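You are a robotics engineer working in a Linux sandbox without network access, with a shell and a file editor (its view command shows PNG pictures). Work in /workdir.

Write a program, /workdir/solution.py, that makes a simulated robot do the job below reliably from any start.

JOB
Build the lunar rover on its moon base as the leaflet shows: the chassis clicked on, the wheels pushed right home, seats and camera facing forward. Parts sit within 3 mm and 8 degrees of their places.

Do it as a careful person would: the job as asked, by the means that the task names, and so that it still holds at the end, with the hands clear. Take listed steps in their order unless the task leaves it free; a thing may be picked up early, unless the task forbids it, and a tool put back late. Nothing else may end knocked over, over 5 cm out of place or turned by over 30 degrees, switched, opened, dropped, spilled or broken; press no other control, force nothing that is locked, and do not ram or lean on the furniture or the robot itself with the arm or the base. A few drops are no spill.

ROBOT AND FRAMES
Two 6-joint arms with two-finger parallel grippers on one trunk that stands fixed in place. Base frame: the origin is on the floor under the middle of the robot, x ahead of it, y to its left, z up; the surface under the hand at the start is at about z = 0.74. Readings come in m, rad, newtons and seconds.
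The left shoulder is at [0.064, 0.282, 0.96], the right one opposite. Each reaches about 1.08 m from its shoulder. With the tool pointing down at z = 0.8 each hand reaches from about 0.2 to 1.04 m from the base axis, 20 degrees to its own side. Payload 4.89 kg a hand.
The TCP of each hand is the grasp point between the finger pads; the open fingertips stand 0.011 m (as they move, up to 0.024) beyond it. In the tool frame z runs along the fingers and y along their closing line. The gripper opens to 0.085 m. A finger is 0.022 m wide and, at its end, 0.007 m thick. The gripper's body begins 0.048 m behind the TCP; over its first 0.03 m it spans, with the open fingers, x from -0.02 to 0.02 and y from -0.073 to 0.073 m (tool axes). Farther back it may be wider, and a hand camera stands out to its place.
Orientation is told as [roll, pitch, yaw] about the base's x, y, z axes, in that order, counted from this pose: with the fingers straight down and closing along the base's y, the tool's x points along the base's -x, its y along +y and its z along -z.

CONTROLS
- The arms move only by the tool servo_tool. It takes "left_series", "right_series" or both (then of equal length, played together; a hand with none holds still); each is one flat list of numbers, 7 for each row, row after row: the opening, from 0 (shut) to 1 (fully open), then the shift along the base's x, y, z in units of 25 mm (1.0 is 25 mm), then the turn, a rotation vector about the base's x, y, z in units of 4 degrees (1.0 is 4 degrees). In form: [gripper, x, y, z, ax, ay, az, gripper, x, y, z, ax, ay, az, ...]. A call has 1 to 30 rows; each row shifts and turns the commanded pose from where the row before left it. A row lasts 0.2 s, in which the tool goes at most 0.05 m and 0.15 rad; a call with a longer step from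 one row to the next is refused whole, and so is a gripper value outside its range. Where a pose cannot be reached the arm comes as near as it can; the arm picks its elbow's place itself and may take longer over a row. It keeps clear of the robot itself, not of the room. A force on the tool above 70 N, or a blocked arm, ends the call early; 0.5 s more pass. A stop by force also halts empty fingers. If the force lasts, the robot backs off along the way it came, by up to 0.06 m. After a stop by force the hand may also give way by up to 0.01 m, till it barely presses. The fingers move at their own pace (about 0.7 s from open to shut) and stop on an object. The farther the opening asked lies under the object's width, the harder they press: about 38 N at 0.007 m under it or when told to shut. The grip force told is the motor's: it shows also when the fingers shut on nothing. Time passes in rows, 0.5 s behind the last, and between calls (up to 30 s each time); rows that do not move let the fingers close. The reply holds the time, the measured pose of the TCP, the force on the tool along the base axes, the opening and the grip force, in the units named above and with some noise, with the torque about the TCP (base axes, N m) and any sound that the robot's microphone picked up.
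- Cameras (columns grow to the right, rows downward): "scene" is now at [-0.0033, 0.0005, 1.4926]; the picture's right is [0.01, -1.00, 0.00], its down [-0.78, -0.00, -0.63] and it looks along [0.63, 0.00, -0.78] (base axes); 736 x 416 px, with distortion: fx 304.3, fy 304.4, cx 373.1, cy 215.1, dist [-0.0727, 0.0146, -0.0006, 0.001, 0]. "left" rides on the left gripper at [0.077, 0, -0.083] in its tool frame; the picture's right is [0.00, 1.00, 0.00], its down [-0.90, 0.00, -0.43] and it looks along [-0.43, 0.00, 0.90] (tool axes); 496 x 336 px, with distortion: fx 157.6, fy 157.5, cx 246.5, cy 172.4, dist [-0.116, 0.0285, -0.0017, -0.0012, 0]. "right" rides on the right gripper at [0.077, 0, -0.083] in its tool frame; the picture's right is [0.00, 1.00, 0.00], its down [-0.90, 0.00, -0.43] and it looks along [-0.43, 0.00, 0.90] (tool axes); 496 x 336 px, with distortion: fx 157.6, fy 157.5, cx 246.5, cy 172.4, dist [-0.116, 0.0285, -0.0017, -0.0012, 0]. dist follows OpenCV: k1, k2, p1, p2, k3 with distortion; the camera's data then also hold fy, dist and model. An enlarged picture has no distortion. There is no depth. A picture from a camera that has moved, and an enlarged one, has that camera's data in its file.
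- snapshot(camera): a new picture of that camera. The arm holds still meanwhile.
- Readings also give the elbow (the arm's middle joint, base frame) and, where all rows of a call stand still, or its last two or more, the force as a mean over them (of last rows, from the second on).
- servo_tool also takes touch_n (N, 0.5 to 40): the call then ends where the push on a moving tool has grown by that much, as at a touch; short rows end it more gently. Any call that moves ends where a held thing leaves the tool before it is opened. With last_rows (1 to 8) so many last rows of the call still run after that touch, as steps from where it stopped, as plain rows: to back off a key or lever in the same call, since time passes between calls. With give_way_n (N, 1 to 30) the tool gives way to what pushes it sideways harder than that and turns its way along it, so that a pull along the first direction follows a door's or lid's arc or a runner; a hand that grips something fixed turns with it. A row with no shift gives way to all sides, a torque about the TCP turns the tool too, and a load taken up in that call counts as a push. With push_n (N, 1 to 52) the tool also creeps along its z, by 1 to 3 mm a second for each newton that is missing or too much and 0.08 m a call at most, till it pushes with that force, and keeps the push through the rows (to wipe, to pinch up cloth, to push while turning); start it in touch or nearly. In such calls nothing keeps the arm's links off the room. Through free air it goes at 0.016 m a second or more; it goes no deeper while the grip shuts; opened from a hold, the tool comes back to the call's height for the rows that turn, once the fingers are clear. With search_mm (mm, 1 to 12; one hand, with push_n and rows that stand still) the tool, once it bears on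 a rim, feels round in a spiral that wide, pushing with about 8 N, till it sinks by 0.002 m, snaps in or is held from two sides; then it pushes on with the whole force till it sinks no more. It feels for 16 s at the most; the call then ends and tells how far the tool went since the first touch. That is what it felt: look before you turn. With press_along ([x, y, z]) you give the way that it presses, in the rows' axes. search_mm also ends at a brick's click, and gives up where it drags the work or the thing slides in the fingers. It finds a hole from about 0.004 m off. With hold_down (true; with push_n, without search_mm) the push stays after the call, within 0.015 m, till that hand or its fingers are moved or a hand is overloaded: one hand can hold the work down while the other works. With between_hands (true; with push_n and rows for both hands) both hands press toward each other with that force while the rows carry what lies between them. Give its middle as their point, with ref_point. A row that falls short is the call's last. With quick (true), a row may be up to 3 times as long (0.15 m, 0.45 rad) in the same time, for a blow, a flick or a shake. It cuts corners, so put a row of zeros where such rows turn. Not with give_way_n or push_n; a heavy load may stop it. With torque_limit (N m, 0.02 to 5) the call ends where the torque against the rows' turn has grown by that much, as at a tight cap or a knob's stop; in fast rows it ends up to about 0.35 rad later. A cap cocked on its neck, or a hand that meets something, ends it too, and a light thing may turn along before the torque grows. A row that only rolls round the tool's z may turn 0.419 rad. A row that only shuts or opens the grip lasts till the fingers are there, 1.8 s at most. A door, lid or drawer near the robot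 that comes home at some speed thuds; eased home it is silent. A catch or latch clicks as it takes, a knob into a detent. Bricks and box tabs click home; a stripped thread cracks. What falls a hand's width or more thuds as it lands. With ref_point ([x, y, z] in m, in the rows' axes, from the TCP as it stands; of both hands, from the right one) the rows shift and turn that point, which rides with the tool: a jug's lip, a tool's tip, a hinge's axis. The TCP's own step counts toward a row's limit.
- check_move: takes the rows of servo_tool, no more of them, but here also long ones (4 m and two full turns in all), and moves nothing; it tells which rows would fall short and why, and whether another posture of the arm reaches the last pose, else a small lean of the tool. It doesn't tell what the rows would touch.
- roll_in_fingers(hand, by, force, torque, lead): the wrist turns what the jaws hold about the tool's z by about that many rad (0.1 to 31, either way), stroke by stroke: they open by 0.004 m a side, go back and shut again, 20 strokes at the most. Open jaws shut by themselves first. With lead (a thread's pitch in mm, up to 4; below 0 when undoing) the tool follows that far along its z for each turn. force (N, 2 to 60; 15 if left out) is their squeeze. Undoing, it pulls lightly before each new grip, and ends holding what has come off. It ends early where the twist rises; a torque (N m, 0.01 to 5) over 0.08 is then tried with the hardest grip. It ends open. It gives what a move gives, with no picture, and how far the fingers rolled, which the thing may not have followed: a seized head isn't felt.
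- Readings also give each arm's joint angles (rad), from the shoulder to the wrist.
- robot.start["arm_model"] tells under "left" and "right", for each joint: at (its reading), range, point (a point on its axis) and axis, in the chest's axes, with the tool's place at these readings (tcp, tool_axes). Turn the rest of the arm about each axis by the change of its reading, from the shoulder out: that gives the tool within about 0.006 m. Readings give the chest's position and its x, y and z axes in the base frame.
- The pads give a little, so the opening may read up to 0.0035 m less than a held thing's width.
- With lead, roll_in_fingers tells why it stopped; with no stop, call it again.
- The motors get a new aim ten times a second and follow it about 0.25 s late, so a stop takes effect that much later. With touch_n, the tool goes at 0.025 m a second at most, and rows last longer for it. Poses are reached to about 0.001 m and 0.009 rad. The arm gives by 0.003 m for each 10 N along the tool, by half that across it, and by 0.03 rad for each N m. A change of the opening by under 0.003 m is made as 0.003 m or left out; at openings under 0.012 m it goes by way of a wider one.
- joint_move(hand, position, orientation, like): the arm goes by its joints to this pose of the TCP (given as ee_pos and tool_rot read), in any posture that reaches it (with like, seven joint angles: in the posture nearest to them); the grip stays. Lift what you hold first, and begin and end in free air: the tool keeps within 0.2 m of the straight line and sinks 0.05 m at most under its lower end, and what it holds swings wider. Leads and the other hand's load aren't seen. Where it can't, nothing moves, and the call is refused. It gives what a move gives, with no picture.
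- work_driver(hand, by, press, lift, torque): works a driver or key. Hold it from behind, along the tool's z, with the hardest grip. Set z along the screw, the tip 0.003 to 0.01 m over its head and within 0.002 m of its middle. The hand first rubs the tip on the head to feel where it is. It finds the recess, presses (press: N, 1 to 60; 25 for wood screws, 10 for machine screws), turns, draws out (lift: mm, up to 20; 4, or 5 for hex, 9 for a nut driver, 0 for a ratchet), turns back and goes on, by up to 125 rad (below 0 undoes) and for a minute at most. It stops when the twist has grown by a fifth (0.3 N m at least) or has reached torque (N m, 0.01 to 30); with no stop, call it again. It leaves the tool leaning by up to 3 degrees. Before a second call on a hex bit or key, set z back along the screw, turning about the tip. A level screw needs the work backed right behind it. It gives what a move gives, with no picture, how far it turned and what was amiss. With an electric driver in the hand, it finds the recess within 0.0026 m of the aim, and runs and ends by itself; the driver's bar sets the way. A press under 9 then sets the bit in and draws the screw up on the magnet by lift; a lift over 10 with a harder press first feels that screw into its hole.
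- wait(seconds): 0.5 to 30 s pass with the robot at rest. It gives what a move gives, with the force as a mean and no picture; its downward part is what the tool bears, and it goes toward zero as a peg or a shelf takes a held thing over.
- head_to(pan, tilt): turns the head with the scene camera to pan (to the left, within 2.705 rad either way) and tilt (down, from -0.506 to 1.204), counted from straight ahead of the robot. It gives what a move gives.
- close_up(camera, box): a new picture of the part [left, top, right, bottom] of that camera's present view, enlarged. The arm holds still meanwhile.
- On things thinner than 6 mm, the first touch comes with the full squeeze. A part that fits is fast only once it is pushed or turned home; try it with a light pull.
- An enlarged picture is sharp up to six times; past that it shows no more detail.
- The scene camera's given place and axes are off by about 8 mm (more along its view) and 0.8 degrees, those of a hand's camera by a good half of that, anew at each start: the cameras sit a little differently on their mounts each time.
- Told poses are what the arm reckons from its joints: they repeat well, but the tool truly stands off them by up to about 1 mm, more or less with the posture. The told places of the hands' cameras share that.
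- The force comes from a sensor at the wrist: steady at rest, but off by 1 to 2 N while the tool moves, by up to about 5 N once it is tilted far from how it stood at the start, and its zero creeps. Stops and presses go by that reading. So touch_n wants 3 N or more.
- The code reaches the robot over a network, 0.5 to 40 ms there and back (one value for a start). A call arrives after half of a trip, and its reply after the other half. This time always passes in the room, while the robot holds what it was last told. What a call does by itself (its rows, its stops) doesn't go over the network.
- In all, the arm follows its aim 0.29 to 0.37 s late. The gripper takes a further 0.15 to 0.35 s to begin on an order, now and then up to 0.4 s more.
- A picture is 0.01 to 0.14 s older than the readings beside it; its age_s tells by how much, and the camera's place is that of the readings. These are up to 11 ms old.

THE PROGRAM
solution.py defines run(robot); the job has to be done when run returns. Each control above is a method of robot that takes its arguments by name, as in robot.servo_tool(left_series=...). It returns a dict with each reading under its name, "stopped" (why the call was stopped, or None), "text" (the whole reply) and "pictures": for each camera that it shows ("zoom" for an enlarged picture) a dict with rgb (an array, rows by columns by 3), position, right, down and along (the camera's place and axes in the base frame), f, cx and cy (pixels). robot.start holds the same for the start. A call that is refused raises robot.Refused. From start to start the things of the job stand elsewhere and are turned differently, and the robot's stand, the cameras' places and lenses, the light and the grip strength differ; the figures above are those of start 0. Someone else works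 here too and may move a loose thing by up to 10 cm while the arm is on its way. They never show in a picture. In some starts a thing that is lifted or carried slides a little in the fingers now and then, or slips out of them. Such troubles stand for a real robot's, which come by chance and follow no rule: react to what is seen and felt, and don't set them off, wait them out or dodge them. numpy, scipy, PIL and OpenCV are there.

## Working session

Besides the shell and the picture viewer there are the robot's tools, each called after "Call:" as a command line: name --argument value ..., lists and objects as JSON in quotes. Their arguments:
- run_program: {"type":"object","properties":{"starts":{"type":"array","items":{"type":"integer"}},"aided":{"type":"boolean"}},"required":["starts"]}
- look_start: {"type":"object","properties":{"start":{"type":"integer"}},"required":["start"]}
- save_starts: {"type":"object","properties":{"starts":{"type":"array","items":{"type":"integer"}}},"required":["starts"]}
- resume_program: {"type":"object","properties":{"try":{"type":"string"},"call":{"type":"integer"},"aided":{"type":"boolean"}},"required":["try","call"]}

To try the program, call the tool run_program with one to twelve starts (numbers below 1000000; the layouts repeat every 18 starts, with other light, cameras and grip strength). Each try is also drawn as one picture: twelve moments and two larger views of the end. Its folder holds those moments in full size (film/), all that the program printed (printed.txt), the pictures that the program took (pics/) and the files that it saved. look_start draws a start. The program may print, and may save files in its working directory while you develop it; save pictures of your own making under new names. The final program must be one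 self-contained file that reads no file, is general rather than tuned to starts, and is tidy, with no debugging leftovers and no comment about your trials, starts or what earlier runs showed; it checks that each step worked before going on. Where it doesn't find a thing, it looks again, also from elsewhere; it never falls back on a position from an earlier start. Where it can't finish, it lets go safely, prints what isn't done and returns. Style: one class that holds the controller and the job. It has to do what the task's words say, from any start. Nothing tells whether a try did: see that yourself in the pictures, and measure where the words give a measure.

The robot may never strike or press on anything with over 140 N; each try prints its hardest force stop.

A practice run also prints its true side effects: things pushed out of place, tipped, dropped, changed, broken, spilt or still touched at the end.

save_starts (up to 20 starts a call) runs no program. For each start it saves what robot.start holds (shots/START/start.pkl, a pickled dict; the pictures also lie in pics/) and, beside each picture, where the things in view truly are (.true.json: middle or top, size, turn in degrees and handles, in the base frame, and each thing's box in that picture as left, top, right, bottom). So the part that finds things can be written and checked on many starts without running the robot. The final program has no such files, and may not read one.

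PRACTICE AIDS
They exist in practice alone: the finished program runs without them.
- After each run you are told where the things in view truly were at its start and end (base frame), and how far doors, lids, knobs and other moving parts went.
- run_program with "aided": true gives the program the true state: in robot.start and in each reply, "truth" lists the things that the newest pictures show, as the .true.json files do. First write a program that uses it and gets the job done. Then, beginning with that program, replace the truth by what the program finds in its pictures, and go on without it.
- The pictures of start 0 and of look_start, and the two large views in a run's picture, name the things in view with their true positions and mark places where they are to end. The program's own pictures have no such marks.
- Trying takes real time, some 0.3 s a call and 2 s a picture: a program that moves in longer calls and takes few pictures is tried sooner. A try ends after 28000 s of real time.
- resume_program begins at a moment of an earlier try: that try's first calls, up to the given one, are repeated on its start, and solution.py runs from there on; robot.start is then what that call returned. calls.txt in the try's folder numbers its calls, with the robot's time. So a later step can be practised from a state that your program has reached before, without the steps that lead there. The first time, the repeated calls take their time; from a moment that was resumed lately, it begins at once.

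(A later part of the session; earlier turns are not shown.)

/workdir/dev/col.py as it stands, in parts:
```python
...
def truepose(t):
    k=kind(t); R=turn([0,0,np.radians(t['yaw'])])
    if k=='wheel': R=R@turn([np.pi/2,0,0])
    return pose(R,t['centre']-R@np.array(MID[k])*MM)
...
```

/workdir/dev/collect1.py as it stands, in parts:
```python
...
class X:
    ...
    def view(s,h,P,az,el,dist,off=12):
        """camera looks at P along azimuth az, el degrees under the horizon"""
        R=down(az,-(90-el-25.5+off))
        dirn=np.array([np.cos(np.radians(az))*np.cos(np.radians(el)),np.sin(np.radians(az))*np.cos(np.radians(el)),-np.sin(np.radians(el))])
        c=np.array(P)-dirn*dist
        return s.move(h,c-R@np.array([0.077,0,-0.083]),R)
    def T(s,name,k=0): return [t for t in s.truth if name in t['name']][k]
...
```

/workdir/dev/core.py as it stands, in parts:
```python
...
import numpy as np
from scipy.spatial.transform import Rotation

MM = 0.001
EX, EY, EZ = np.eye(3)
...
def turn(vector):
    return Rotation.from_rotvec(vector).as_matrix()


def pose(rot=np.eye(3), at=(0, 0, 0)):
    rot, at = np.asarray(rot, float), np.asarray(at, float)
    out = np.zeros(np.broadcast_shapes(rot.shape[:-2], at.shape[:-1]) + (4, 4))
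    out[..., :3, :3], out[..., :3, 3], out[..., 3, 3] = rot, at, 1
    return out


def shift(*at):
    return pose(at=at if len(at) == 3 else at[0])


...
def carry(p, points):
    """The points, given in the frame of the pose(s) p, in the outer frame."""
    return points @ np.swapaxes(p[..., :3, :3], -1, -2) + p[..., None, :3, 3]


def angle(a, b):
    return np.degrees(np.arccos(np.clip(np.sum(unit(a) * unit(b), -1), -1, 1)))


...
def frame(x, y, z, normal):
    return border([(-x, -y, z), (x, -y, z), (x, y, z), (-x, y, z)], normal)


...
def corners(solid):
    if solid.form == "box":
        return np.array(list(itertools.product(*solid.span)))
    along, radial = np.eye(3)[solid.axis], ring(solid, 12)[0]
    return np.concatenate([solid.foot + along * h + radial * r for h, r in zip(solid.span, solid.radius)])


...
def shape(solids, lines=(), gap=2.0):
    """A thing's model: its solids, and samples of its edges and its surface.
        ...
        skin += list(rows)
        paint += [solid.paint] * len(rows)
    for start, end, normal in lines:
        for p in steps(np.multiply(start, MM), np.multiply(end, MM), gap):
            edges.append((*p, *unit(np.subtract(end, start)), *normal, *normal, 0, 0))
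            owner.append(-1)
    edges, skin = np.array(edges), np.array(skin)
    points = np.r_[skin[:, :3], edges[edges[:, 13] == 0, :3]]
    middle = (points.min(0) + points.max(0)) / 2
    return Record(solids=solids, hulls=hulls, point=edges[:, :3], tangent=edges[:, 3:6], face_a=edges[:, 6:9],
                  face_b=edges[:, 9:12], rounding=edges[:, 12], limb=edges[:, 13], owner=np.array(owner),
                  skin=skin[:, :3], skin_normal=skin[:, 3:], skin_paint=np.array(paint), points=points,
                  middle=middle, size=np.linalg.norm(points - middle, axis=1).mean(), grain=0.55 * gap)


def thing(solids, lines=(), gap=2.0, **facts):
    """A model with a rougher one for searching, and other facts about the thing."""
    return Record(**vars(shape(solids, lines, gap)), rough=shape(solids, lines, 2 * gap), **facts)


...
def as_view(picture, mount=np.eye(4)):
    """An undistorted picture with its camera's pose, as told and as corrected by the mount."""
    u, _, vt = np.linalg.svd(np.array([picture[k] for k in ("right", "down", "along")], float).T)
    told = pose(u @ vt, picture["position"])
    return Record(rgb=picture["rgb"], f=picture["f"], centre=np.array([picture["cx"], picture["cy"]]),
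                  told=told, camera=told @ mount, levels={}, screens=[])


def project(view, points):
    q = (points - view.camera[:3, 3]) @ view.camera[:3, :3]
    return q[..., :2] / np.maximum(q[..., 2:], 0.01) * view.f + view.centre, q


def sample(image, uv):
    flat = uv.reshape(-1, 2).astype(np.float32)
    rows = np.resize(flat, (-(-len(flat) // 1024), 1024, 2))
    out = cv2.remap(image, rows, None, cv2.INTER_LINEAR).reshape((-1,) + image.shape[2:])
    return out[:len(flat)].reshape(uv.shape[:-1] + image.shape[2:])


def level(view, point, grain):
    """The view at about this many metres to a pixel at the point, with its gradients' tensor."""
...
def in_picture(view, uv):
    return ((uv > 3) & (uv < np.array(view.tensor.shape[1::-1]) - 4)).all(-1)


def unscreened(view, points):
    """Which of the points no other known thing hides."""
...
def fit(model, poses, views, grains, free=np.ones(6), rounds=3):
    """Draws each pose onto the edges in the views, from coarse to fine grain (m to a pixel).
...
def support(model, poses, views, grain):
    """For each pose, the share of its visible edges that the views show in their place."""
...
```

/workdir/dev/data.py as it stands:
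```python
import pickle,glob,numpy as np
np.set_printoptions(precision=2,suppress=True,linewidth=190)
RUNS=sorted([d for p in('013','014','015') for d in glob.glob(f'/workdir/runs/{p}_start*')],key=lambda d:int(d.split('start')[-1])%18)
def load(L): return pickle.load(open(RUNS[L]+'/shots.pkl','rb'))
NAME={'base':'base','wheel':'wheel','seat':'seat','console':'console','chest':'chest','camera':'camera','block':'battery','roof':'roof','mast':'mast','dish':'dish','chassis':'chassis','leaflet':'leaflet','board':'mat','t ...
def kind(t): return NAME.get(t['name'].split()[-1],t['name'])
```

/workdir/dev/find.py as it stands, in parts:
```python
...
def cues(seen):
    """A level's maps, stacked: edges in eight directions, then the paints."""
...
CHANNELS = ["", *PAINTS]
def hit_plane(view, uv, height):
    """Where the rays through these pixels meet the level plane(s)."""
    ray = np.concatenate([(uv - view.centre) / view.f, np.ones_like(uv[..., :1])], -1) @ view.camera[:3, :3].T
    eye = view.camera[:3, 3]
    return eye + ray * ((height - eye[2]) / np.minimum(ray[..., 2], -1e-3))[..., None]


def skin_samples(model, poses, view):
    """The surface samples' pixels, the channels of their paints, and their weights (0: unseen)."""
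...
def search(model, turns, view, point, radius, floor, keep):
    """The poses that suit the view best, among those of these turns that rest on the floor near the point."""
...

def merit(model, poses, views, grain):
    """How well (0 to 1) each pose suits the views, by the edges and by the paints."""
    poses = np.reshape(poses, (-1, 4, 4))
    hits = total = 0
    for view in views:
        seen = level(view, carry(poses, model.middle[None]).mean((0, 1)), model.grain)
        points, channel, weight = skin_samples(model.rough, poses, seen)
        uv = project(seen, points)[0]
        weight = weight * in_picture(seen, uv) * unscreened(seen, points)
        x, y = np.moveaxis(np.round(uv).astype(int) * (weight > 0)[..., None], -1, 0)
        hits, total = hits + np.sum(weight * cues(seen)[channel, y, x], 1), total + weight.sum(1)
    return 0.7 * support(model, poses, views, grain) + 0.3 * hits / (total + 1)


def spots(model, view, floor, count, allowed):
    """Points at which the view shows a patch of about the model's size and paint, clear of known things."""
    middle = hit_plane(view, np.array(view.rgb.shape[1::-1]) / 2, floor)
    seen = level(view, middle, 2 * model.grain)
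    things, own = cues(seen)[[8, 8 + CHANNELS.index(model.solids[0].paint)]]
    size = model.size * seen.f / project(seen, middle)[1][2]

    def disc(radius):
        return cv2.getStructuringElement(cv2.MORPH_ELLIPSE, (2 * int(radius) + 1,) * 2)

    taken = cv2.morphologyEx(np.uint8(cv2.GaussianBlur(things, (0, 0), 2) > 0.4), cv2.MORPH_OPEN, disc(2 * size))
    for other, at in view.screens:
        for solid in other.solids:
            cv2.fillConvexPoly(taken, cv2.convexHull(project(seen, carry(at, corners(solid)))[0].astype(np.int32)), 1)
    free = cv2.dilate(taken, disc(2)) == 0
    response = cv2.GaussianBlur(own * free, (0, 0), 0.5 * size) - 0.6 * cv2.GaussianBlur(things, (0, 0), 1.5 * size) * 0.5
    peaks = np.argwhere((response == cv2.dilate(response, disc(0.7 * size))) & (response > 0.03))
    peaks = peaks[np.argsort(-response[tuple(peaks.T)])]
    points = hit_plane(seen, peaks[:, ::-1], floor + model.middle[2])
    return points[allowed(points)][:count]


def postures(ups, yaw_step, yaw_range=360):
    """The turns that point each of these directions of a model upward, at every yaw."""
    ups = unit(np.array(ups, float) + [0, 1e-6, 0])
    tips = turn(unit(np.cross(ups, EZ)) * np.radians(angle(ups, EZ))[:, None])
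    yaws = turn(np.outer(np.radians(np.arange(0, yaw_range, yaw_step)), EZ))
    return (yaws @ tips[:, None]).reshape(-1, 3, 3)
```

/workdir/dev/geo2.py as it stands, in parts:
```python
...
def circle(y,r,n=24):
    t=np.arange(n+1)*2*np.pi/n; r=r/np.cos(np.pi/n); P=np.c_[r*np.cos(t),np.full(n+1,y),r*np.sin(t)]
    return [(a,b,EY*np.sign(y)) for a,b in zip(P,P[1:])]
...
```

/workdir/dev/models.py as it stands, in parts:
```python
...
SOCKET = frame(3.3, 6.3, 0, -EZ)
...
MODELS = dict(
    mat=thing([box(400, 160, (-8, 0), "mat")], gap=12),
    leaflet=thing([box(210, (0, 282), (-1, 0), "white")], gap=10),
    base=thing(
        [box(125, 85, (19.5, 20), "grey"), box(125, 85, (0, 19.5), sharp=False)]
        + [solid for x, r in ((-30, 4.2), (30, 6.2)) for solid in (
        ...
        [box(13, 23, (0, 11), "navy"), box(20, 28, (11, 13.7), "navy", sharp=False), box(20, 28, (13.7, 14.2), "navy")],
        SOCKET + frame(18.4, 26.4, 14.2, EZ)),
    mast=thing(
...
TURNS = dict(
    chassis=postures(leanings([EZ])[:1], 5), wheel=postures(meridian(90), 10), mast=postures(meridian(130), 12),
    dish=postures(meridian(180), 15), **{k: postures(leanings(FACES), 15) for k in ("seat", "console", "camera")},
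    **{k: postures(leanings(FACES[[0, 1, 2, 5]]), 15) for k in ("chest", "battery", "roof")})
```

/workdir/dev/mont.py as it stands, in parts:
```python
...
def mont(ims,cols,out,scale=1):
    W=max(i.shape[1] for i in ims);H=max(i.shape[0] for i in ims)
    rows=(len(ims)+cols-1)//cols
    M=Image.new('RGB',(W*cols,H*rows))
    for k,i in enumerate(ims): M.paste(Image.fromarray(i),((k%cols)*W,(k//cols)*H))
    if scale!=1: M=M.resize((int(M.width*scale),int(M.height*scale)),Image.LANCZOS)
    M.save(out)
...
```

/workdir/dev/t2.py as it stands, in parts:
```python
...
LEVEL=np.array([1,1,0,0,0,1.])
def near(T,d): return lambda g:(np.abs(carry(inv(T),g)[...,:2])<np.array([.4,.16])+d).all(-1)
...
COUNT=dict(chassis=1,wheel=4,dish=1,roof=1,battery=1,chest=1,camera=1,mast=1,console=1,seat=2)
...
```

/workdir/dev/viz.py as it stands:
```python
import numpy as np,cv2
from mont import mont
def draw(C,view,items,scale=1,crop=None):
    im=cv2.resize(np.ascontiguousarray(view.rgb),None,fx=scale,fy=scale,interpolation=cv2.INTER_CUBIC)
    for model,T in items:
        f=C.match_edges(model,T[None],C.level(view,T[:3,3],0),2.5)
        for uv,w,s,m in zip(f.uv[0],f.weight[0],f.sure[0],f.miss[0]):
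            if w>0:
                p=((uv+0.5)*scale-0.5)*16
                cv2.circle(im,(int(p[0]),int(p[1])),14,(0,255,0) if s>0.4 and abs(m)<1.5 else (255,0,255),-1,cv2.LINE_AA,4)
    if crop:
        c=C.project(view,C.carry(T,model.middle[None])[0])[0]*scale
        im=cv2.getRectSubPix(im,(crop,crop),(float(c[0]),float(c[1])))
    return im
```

```bash
cd /workdir/dev && python - <<'EOF'
import re
s=open('models.py').read()
s=s.replace('''        SOCKET + frame(18.4, 26.4, 14.2, EZ)),''','''        SOCKET + frame(18.4, 26.3, 14.2, EZ)
        + [((9.5 * i + e, -26, 14.2), (9.5 * i + e, 26, 14.2), EZ) for i in range(-1, 2) for e in (-0.6, 0.6)]
        + [((-18, 8.9 * i + e, 14.2), (18, 8.9 * i + e, 14.2), EZ) for i in range(-2, 3) for e in (-0.6, 0.6)]),''')
open('models.py','w').write(s)
EOF
python - <<'EOF'
from data import *
import json,glob
for L in range(18):
    f=[g for s in range(L,2000,18) for g in glob.glob(f'/workdir/shots/{s}/pics/*scene*.true.json')]
    tr=json.load(open(f[0])) if f else load(L)[0]['truth']
    if isinstance(tr,dict): tr=[v for v in tr.values() if isinstance(v,list)][0]
    print(L,[(t['name'],t['centre'],t['size'],t['yaw'],t.get('tilt')) for t in tr if kind(t) in('leaflet','mat')])
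EOF
```

```text
0 [('rover leaflet', [0.915, 0.114, 0.873], [0.42, 0.193, 0.265], -92.0, 0)]
1 [('rover board', [0.665, -0.108, 0.748], [0.8, 0.32, 0.016], -90.0, 0)]
2 [('rover board', [0.651, -0.011, 0.748], [0.8, 0.32, 0.016], -91.0, 0)]
3 [('rover board', [0.609, 0.046, 0.748], [0.8, 0.32, 0.016], -90.0, 0)]
4 [('rover board', [0.612, 0.1, 0.748], [0.8, 0.32, 0.016], -90.0, 0)]
5 [('rover board', [0.547, 0.064, 0.748], [0.8, 0.32, 0.016], -92.0, 0)]
6 [('rover board', [0.634, 0.034, 0.748], [0.8, 0.32, 0.016], -90.0, 0)]
7 [('rover board', [0.662, 0.0, 0.748], [0.8, 0.32, 0.016], -90.0, 0)]
8 [('rover leaflet', [0.888, -0.091, 0.873], [0.42, 0.193, 0.265], -83.0, 0)]
9 [('rover board', [0.612, -0.1, 0.748], [0.8, 0.32, 0.016], -90.0, 0)]
10 []
11 [('rover board', [0.712, -0.05, 0.748], [0.8, 0.32, 0.016], -90.0, 0)]
12 [('rover board', [0.712, 0.05, 0.748], [0.8, 0.32, 0.016], -90.0, 0)]
13 [('rover board', [0.612, 0.05, 0.748], [0.8, 0.32, 0.016], -90.0, 0)]
14 [('rover leaflet', [0.881, -0.07, 0.873], [0.42, 0.193, 0.265], -82.0, 0)]
15 [('rover board', [0.512, -0.05, 0.748], [0.8, 0.32, 0.016], -90.0, 0)]
16 [('rover board', [0.613, 0.034, 0.748], [0.8, 0.32, 0.016], -90.0, 0)]
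17 []
```

```bash
cd /workdir/dev && python - <<'EOF'
s=open('find.py').read()
a=s.index('def spots'); b=s.index('def postures')
s=s[:a]+'''def disc(radius):
    return cv2.getStructuringElement(cv2.MORPH_ELLIPSE, (2 * int(radius) + 1,) * 2)


def table_top(seen):
    """The mask of the table in a level of the scene."""
    ground = np.uint8((cues(seen)[8] < 0.4) & (seen.image.mean(2) > 60))
    _, labels, stats, _ = cv2.connectedComponentsWithStats(cv2.morphologyEx(ground, cv2.MORPH_OPEN, disc(2)))
    largest = np.argwhere(labels.T == 1 + stats[1:, cv2.CC_STAT_AREA].argmax())
    return cv2.fillConvexPoly(np.zeros_like(ground), cv2.convexHull(largest.astype(np.int32)), 1)


def spots(model, view, floor):
    """The points of the table that show a patch of about the model's size and paint, the likeliest first."""
    middle = hit_plane(view, np.array(view.rgb.shape[1::-1]) / 2, floor)
    seen = level(view, middle, 2 * min(model.grain, 2 * MM))
    things, own = cues(seen)[[8, 8 + CHANNELS.index(model.solids[0].paint)]]
    size = model.size * seen.f / project(seen, middle)[1][2]
    taken = cv2.morphologyEx(np.uint8(cv2.GaussianBlur(things, (0, 0), 2) > 0.4), cv2.MORPH_OPEN, disc(2 * size))
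    for other, at in view.screens:
        for solid in other.solids:
            cv2.fillConvexPoly(taken, cv2.convexHull(project(seen, carry(at, corners(solid)))[0].astype(np.int32)), 1)
    free = table_top(seen) > cv2.dilate(taken, disc(2))
    response = cv2.GaussianBlur(own * free, (0, 0), 0.5 * size) - 0.3 * cv2.GaussianBlur(things * free, (0, 0), 1.5 * size)
    peaks = np.argwhere((response == cv2.dilate(response, disc(0.7 * size))) & (response > 0.03))
    peaks = peaks[np.argsort(-response[tuple(peaks.T)])]
    return hit_plane(seen, peaks[:, ::-1], floor + model.middle[2])


'''+s[b:]
open('find.py','w').write(s)
EOF
cat > t4.py <<'EOF'
from t2 import *
ims=[]
for L in range(18):
    pic,tr=pickle.load(open(f'/tmp/mosaic{L}.pkl','rb')); mount,mat,found=pickle.load(open(f'/tmp/scene{L}.pkl','rb')); v=as_view(pic,mount)
    seen=level(v,mat[:3,3],.0022); m=table_top(seen)
    im=seen.image.astype(np.uint8).copy(); im[m==0]//=3
    t0=time.time()
    M=MODELS['leaflet']
    turns=postures([EZ],3,360)[75:106]@turn(np.radians(70)*EX)
    P=np.concatenate([search(M,turns,v,np.array([mat[0,3]+.27,y,.873]),.15,.74,3) for y in(-.2,0,.2)])
    P=fit(M,P,[v],[M.grain,.002],LEVEL); s=merit(M,P,[v],.002); P=P[s.argmax()]
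    print(L,s.max().round(2),P[:3,3]*1e3,np.degrees(np.arctan2(P[1,0],P[0,0])).round(),round(time.time()-t0,1))
    for p in project(seen,carry(P,M.point))[0]: cv2.circle(im,tuple(p.astype(int)),1,(255,0,0),-1)
    ims.append(im)
mont(ims,3,'/tmp/m.png',.9)
EOF
python t4.py
```

```text
0 0.87 [827.49 116.98 740.34] -92.0 0.2
1 0.88 [882.88 -98.27 740.34] -90.0 0.1
2 0.88 [892.89  14.63 740.34] -79.0 0.1
3 0.92 [831.45  97.25 740.34] -83.0 0.1
4 0.87 [831.23  64.45 740.34] -92.0 0.1
5 0.84 [763.37 194.07 740.34] -94.0 0.1
6 0.9 [882.82  31.31 740.34] -85.0 0.1
7 0.91 [901.53  19.97 740.34] -92.0 0.1
8 0.87 [ 798.98 -102.28  740.34] -83.0 0.1
9 0.88 [ 831.82 -101.92  740.34] -90.0 0.1
10 0.91 [897.83 -79.49 740.34] -106.0 0.1
11 0.91 [ 914.98 -168.81  740.34] -90.0 0.1
12 0.89 [937.58 138.28 740.34] -95.0 0.1
13 0.85 [820.38 152.01 740.34] -92.0 0.1
14 0.87 [792.26 -82.85 740.34] -82.0 0.1
15 0.77 [709.58  56.36 740.34] -89.0 0.1
16 0.86 [814.55  31.06 740.34] -94.0 0.1
17 0.88 [ 893.33 -110.17  740.34] -83.0 0.1
```

View /tmp/m.png

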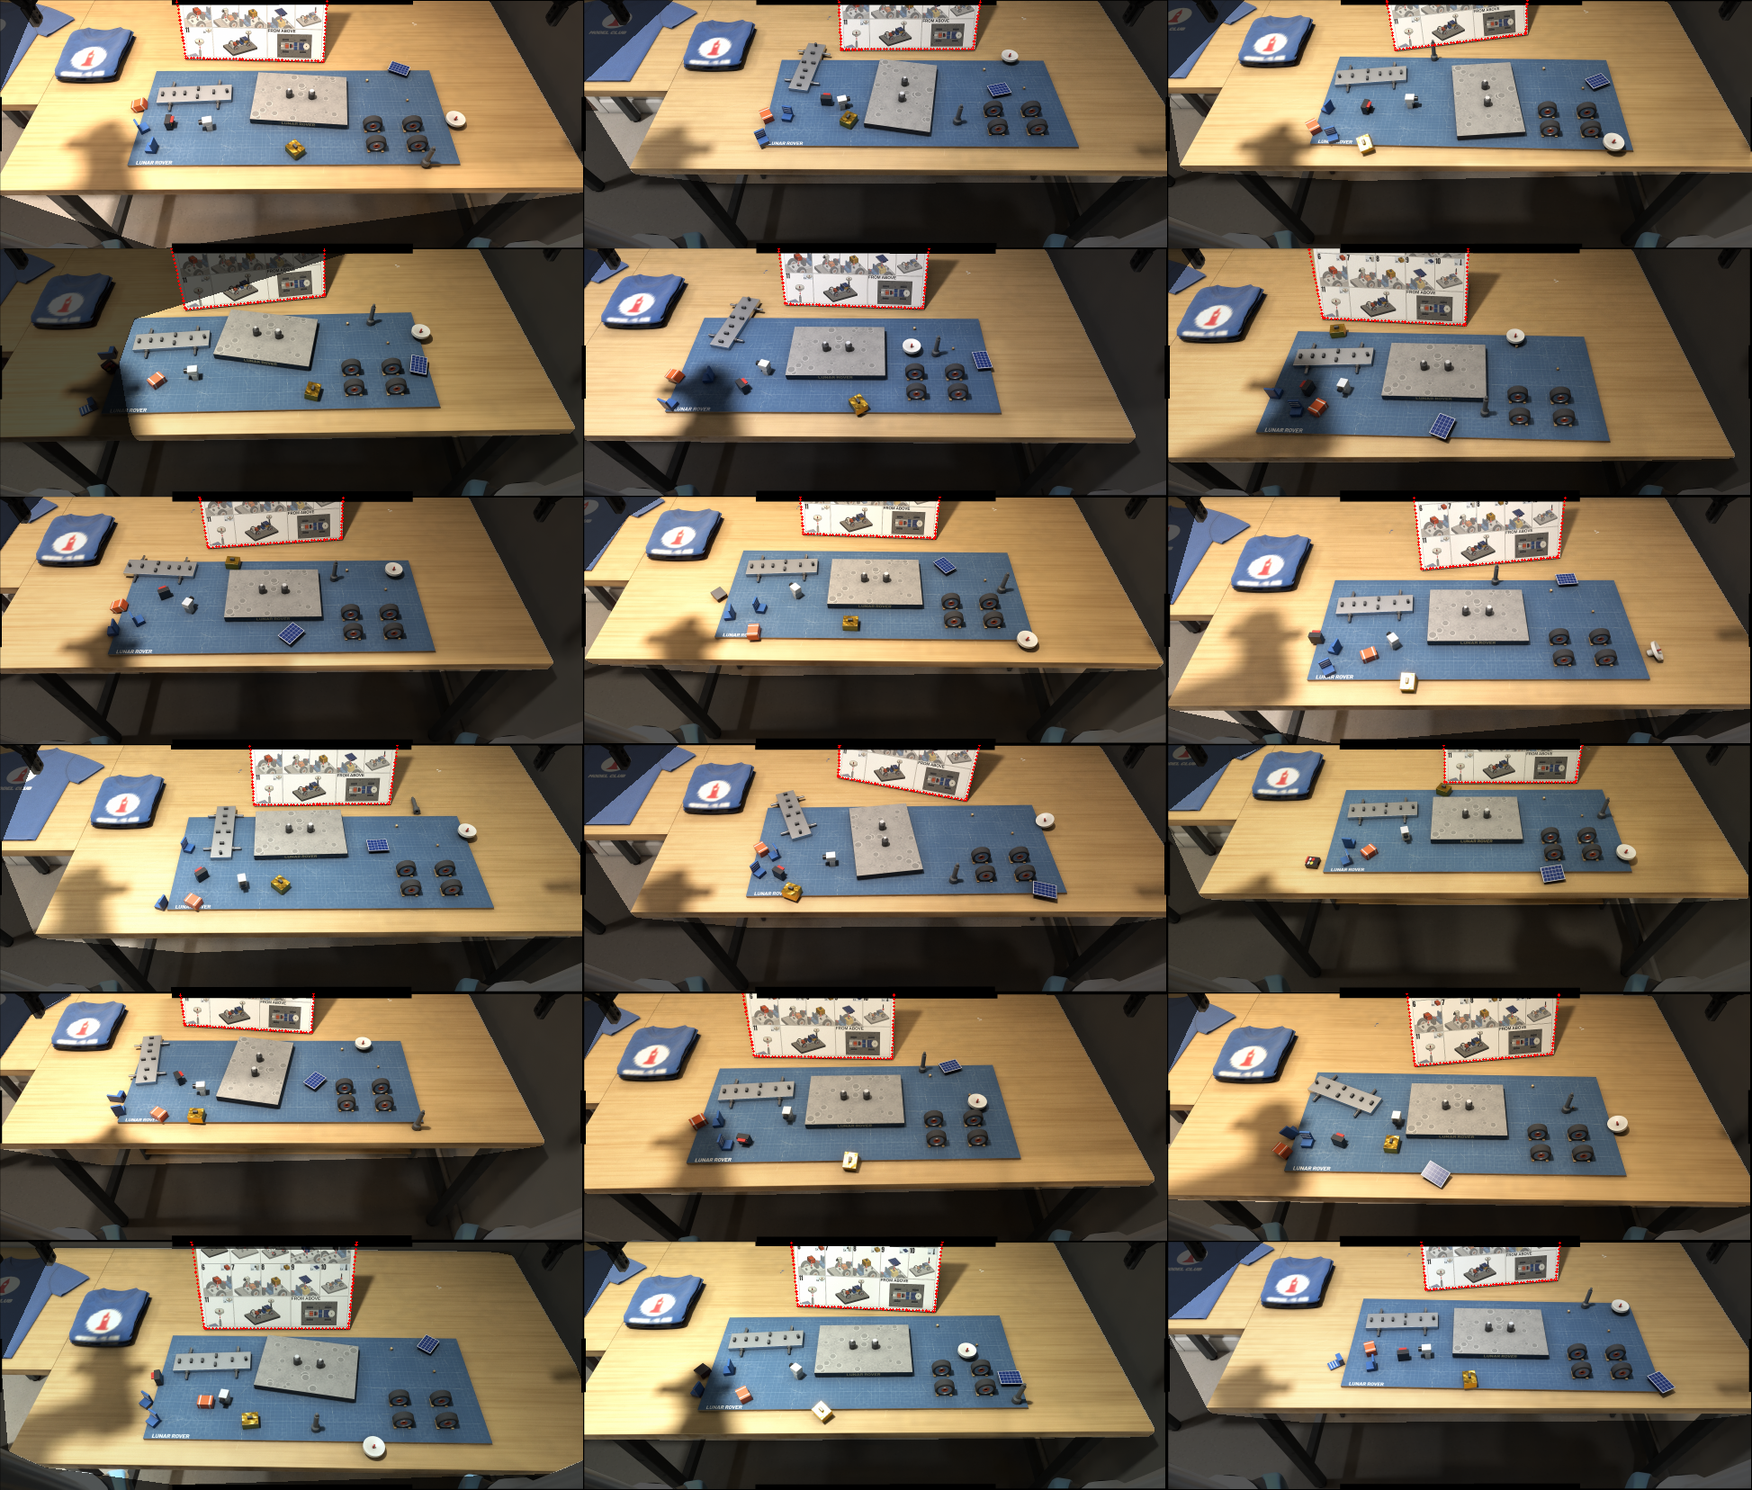

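```bash
cd /workdir/dev && python - <<'EOF'
s=open('find.py').read()
a=s.index('def table_top'); b=s.index('def spots')
s=s[:a]+'''def table_edge(view, mat):
    """How far the table reaches before the mat's middle; the mat's y points away from the robot."""
    depths = np.arange(0.17, 0.42, 0.002)
    grid = np.array([[(x, -depth, -0.008) for x in np.linspace(-0.4, 0.4, 40)] for depth in depths])
    light = np.log(sample(view.rgb, project(view, carry(mat, grid))[0]).mean(2) + 20)
    drop = np.median(light[:-3] - light[3:], 1)
    return depths[np.argmax(drop > 0.6 * drop.max()) + 2]


'''+s[b:]
s=s.replace('def spots(model, view, floor):','def spots(model, view, floor, region):')
s=s.replace('''    free = table_top(seen) > cv2.dilate(taken, disc(2))
''','''    table = cv2.fillConvexPoly(np.zeros_like(taken), cv2.convexHull(project(seen, region)[0].astype(np.int32)), 1)
    free = table > cv2.dilate(taken, disc(2))
''')
s=s.replace('The points of the table that show','The points within the region that show')
open('find.py','w').write(s)
EOF
cat > t5.py <<'EOF'
from t2 import *
def rough(k,v,p,mat):
    m=MODELS[k]; floor=.748 if near(mat,0)(p[None])[0] else .740
    P=search(m,TURNS[k],v,p,m.size,floor,24); P=fit(m.rough,P,[v],[m.grain],np.array([1,1,.1,.3,.3,1])); s=merit(m,P,[v],m.grain*.6)
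    P=fit(m,P[np.argsort(-s)[:4]],[v],[m.grain*.6],np.array([1,1,.1,1,1,1])); s=merit(m,P,[v],m.grain*.6)+.04*(P[:,2,2]>.9)*(k!='wheel')
    return s.max(),k,P[s.argmax()]
for L in map(int,sys.argv[1:]) if sys.argv[1:] else range(18):
    t0=time.time()
    pic,tr=pickle.load(open(f'/tmp/mosaic{L}.pkl','rb')); mount,mat,found=pickle.load(open(f'/tmp/scene{L}.pkl','rb')); v=as_view(pic,mount)
    if mat[0,1]<0: mat=mat@pose(turn(np.pi*EZ))
    e=table_edge(v,mat); region=carry(mat,np.array([(x,y,-.008) for x in(-.56,.56) for y in(-e+.003,.33)]))
    M=MODELS['leaflet']; turns=postures([EZ],3,360)[75:106]@turn(np.radians(70)*EX)
    P=np.concatenate([search(M,turns,v,np.array([mat[0,3]+.27,y,.873]),.15,.74,3) for y in(-.2,0,.2)])
    P=fit(M,P,[v],[M.grain,.002],LEVEL); lf=P[merit(M,P,[v],.002).argmax()]
    v.screens=[(MODELS['base'],found[0][1]),(M,lf)]
    left=dict(COUNT); got=[]; res=[]; tried={k:[] for k in COUNT}; line=f'{L} e{e:.3f} '
    for kinds,bar,extra in((['chassis'],.5,1),(['wheel','dish'],.7,1),(COUNT,.78,1),(COUNT,.68,3),(COUNT,.5,6)):
        for k in kinds:
            if not left[k]: continue
            for p in spots(MODELS[k],v,.748,region)[:left[k]+extra]:
                if all(np.linalg.norm(p-q)>.5*MODELS[k].size for q in tried[k]):
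                    tried[k].append(p); res.append(rough(k,v,p,mat))
        for s,k,P in sorted(res,key=lambda a:-a[0]):
            m=MODELS[k]; c=carry(P,m.middle[None])[0]
            if s<bar or not left[k] or any(np.linalg.norm((c-g)[:2])<.8*m.size+.008 for g in got): continue
            left[k]-=1; got.append(c); t=min([t for t in tr if kind(t)==k],key=lambda t:np.linalg.norm(t['centre']-c)); d=np.linalg.norm(t['centre']-c)*1e3
            tilt=angle(P[:3,2],EZ); v.screens.append((m,P))
            if d>7 or s<.66 or abs(tilt-t['tilt'])>12: line+=f"{k} {s:.2f} {d:.0f}{'!!' if d>12 else ''}{'' if abs(tilt-t['tilt'])<12 else '(T%d/%d)'%(tilt,t['tilt'])} "
    print(line,{k:n for k,n in left.items() if n},len(res),round(time.time()-t0),flush=True)
    pickle.dump((mat,[(next(k for k in MODELS if MODELS[k] is m),P) for m,P in v.screens]),open(f'/tmp/found{L}.pkl','wb'))
EOF
export OMP_NUM_THREADS=1 OPENBLAS_NUM_THREADS=1; (python t5.py 0 1 2 3 4 5 6 7 8 > /tmp/o1 & python t5.py 9 10 11 12 13 14 15 16 17 > /tmp/o2; wait); cat /tmp/o1 /tmp/o2
```

```text
0 e0.220 seat 0.80 721!!(T13/0) mast 0.80 10 roof 0.53 821!!(T63/0)  {} 36 22
1 e0.224 dish 0.89 7 seat 0.90 13!! chest 0.76 4(T161/0)  {} 38 18
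2 e0.214 seat 0.85 8 battery 0.64 12(T160/19)  {} 44 21
3 e0.218 battery 0.83 6(T178/0)  {} 35 18
4 e0.220 roof 0.71 12(T153/0)  {} 42 21
5 e0.206  {} 31 14
6 e0.192  {} 30 14
7 e0.220 console 0.62 4(T106/73)  {} 46 27
8 e0.220 seat 0.86 10 console 0.78 7 chest 0.78 6(T121/0) roof 0.66 12!!(T156/0) battery 0.59 7  {} 55 31
9 e0.220 mast 0.76 15!!  {} 34 19
10 e0.390 chassis 0.94 13!! chest 0.66 19!!(T78/0)  {} 58 25
11 e0.220 wheel 0.65 1 seat 0.61 2  {} 48 19
12 e0.220  {} 49 22
13 e0.220 chest 0.82 9 battery 0.65 7 roof 0.58 28!!(T73/0)  {} 53 29
14 e0.220 chest 0.84 7 roof 0.71 32!!(T101/17)  {} 31 17
15 e0.220 console 0.82 7 roof 0.77 7(T177/0)  {} 28 16
16 e0.222 battery 0.72 7  {} 37 18
17 e0.400  {} 44 23
```

```bash
cd /workdir/dev && cat > t6.py <<'EOF'
from t2 import *
ims=[]
for L in range(18):
    pic,tr=pickle.load(open(f'/tmp/mosaic{L}.pkl','rb')); mount,mat,found=pickle.load(open(f'/tmp/scene{L}.pkl','rb')); v=as_view(pic,mount)
    t=[t for t in tr if kind(t)=='roof'][0]; m=MODELS['roof']; T=truepose(t)
    P=fit(m,np.array([shift(a,b,0)@T for a in(-.004,0,.004) for b in(-.004,0,.004)]),[v],[.0011,.00066],np.array([1,1,.1,1,1,1])); P=P[merit(m,P,[v],.00066).argmax()]
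    mat,found=pickle.load(open(f'/tmp/found{L}.pkl','rb')); F=[Q for k,Q in found if k=='roof'][0]
    print(L,t['tilt'],[round(float(support(m,P,[v],g)[0]),2) for g in(.0011,.00066,0)],merit(m,P,[v],.00066).round(2),merit(m,F,[v],.00066).round(2),(P[:3,3]-T[:3,3])*1e3)
    ims.append(draw(C,v,[(m,P)],2,300))
mont(ims,6,'/tmp/m.png',.9)
EOF
python t6.py
```

```text
0 0 [0.53, 0.63, 0.63] [0.69] [0.53] [-0.16 -0.15 -1.16]
1 0 [0.48, 0.69, 0.69] [0.71] [0.71] [-2.2  -0.73  1.37]
2 0 [0.53, 0.69, 0.69] [0.71] [0.71] [ 4.03 -1.36 -0.18]
3 0 [0.53, 0.75, 0.75] [0.77] [0.71] [-2.48 -1.11  1.86]
4 0 [0.5, 0.73, 0.73] [0.74] [0.71] [ 2.82 -2.39 -2.84]
5 0 [0.62, 0.79, 0.83] [0.79] [0.78] [ 1.29  0.46 -1.79]
6 0 [0.53, 0.8, 0.8] [0.8] [0.8] [ 0.94 -0.13 -1.38]
7 0 [0.45, 0.65, 0.65] [0.7] [0.64] [-2.11 -0.1   2.59]
8 0 [0.47, 0.56, 0.56] [0.62] [0.66] [ 2.19 -2.07 -2.97]
9 0 [0.45, 0.68, 0.68] [0.71] [0.71] [-0.03 -0.69 -1.07]
10 0 [0.53, 0.78, 0.78] [0.76] [0.75] [-0.14 -1.87 -0.44]
11 18 [0.61, 0.82, 0.82] [0.81] [0.81] [0.14 0.23 2.38]
12 0 [0.48, 0.65, 0.65] [0.69] [0.67] [-2.06  0.1   2.61]
13 0 [0.46, 0.54, 0.54] [0.59] [0.58] [-0.02 -1.34 -0.71]
14 17 [0.51, 0.69, 0.85] [0.62] [0.71] [ 0.67 -0.32  2.97]
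15 0 [0.51, 0.7, 0.7] [0.73] [0.77] [-2.31 -0.09  2.04]
16 0 [0.51, 0.75, 0.75] [0.76] [0.76] [ 1.26 -2.76 -2.87]
17 0 [0.59, 0.62, 0.62] [0.67] [0.67] [-1.67  1.96  3.12]
```

View /tmp/m.png

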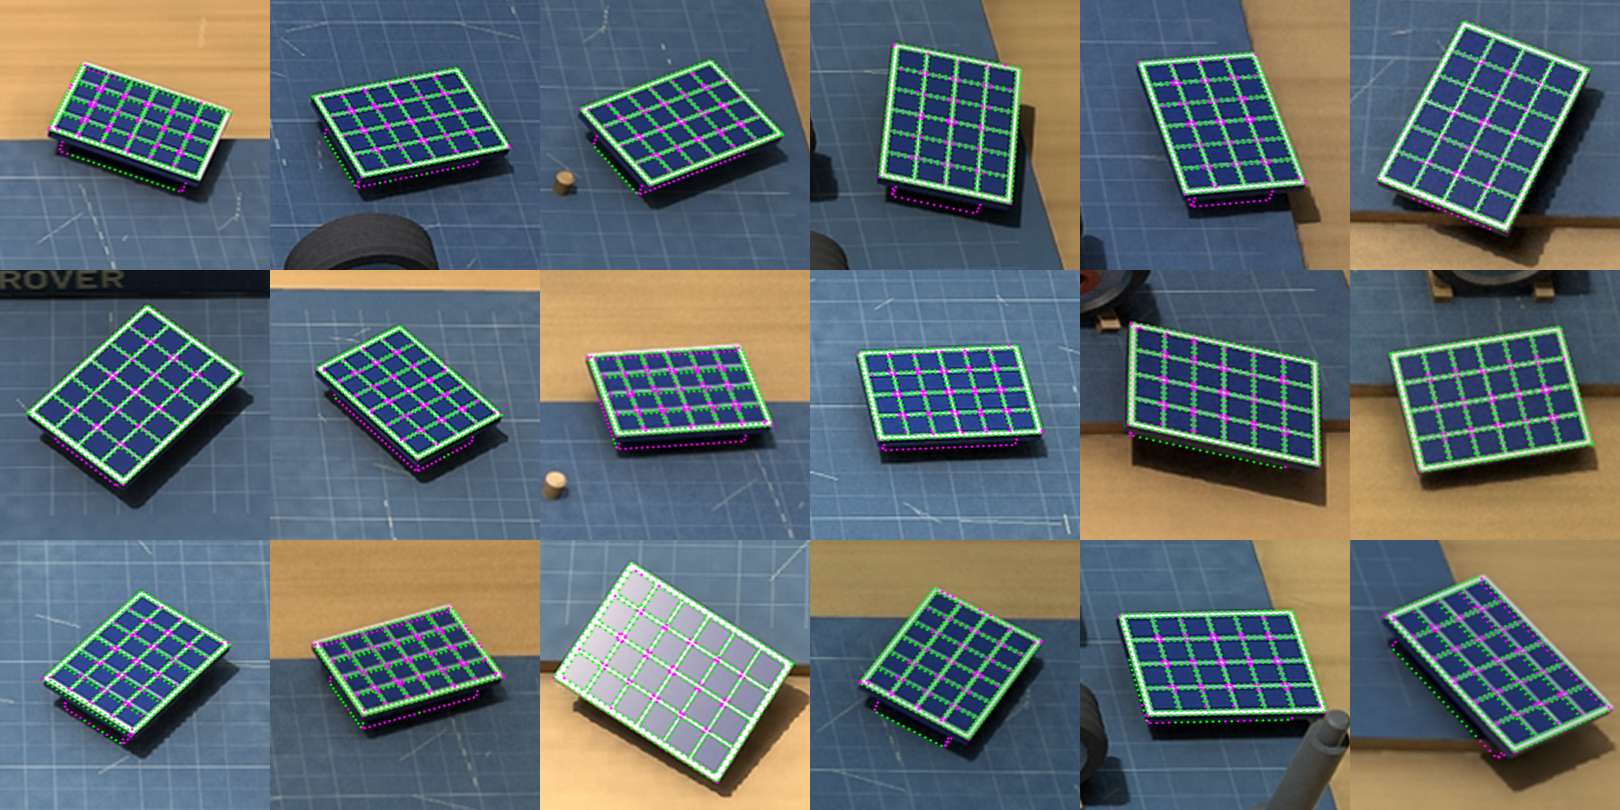

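```bash
cd /workdir/dev && python - <<'EOF'
s=open('core.py').read()
s=s.replace('''    middle = (points.min(0) + points.max(0)) / 2
    return Record(''','''    middle = (points.min(0) + points.max(0)) / 2
    plain = (KDTree(edges[:, :3]).query(skin[:, :3])[0] > 2.5 * MM) & (np.array(paint) != "gold")
    return Record(plain=plain, ''')
s=s.replace('from scipy.spatial.transform','from scipy.spatial import KDTree\nfrom scipy.spatial.transform')
s=s.replace('''def thing(solids, lines=(), gap=2.0, **facts):
    """A model with a rougher one for searching, and other facts about the thing."""
    return Record(**vars(shape(solids, lines, gap)), rough=shape(solids, lines, 2 * gap), **facts)''','''def thing(solids, lines=(), gap=2.0, fine_lines=()):
    """A model with a rougher one for searching."""
    return Record(**vars(shape(solids, [*lines, *fine_lines], gap)), rough=shape(solids, lines, 2 * gap))''')
open('core.py','w').write(s)
s=open('models.py').read()
a=s.index('        SOCKET + frame(18.4'); b=s.index('    mast=')
s=s[:a]+'''        SOCKET + frame(18.4, 26.3, 14.2, EZ),
        fine_lines=[line for i in range(-2, 2) for j in range(-3, 3)
                    for line in cell(9.5 * i + 4.75, 8.9 * j + 4.45, 4.15, 3.85, 14.2)]),
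'''+s[b:]
s=s.replace('SIDES =','''def cell(x, y, half_x, half_y, z):
    """The middles of the four borders of a printed cell."""
    return ([((x + side * half_x, y - 1, z), (x + side * half_x, y + 1, z), EZ) for side in SIDES]
            + [((x - 1, y + side * half_y, z), (x + 1, y + side * half_y, z), EZ) for side in SIDES])


SIDES =''',1)
open('models.py','w').write(s)
s=open('find.py').read()
a=s.index('def merit'); b=s.index('def disc')
s=s[:a]+'''def merit(model, poses, views, grain):
    """How well (0 to 1) each pose suits the views: its edges and paints are there, and its faces are plain."""
    poses = np.reshape(poses, (-1, 4, 4))
    sums = np.zeros((4, len(poses)))
    for view in views:
        seen = level(view, carry(poses, model.middle[None]).mean((0, 1)), model.grain)
        points, channel, weight = skin_samples(model, poses, seen)
        uv = project(seen, points)[0]
        weight = weight * in_picture(seen, uv) * unscreened(seen, points)
        x, y = np.moveaxis(np.round(uv).astype(int) * (weight > 0)[..., None], -1, 0)
        plain = weight * model.plain
        sums += np.sum([weight * cues(seen)[channel, y, x], weight, plain * cues(seen)[:8, y, x].max(0), plain], 2)
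    painted, cluttered = sums[::2] / (sums[1::2] + 1)
    return 0.7 * support(model, poses, views, grain) + 0.3 * painted - CL * (cluttered - 0.2)

CL=0.25

'''+s[b:]
s=s.replace("np.arange(0.17, 0.42, 0.002)","np.arange(0.17, 0.34, 0.002)")
open('find.py','w').write(s)
s=open('t5.py').read()
s=s.replace("P=fit(m,P[np.argsort(-s)[:4]],[v],[m.grain*.6],np.array([1,1,.1,1,1,1])); s=merit(m,P,[v],m.grain*.6)","P=fit(m,P[np.argsort(-s)[:4]],[v],[m.grain*.6],np.array([1,1,.1,1,1,1])); s=merit(m,P,[v],m.grain*.5)")
open('t5.py','w').write(s)
EOF
export OMP_NUM_THREADS=1 OPENBLAS_NUM_THREADS=1; (python t5.py 0 1 2 3 4 5 6 7 8 > /tmp/o1 & python t5.py 9 10 11 12 13 14 15 16 17 > /tmp/o2; wait); cat /tmp/o1 /tmp/o2
```

```text
0 e0.220 mast 0.73 10 roof 0.66 14!!(T174/0)  {} 49 25
1 e0.224 dish 0.91 8 chest 0.71 5(T76/0)  {} 51 21
2 e0.214 seat 0.84 8 roof 0.65 7  {} 51 25
3 e0.218 battery 0.89 6(T178/0)  {} 44 21
4 e0.220 seat 0.66 1 wheel 0.64 1 roof 0.62 12(T153/0)  {} 53 22
5 e0.206  {} 48 20
6 e0.192  {} 41 20
7 e0.220 roof 0.65 4 console 0.65 8(T90/73)  {} 54 26
8 e0.220 chest 0.84 6(T121/0) console 0.80 9 roof 0.64 3(T16/0) battery 0.62 7  {} 53 27
9 e0.220 mast 0.71 15!!  {} 46 22
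10 e0.204 chassis 0.91 13!! chest 0.62 2  {} 54 23
11 e0.220 wheel 0.65 2 wheel 0.65 1 wheel 0.63 1 console 0.63 6 wheel 0.62 2 seat 0.61 2  {} 48 21
12 e0.220 roof 0.78 12!!  {} 48 22
13 e0.220 chest 0.86 9 roof 0.61 3(T16/0)  {} 65 28
14 e0.220 chest 0.82 7  {} 41 18
15 e0.220 console 0.85 7  {} 51 24
16 e0.220 battery 0.77 7  {} 47 21
17 e0.212 wheel 0.65 1  {} 51 27
```

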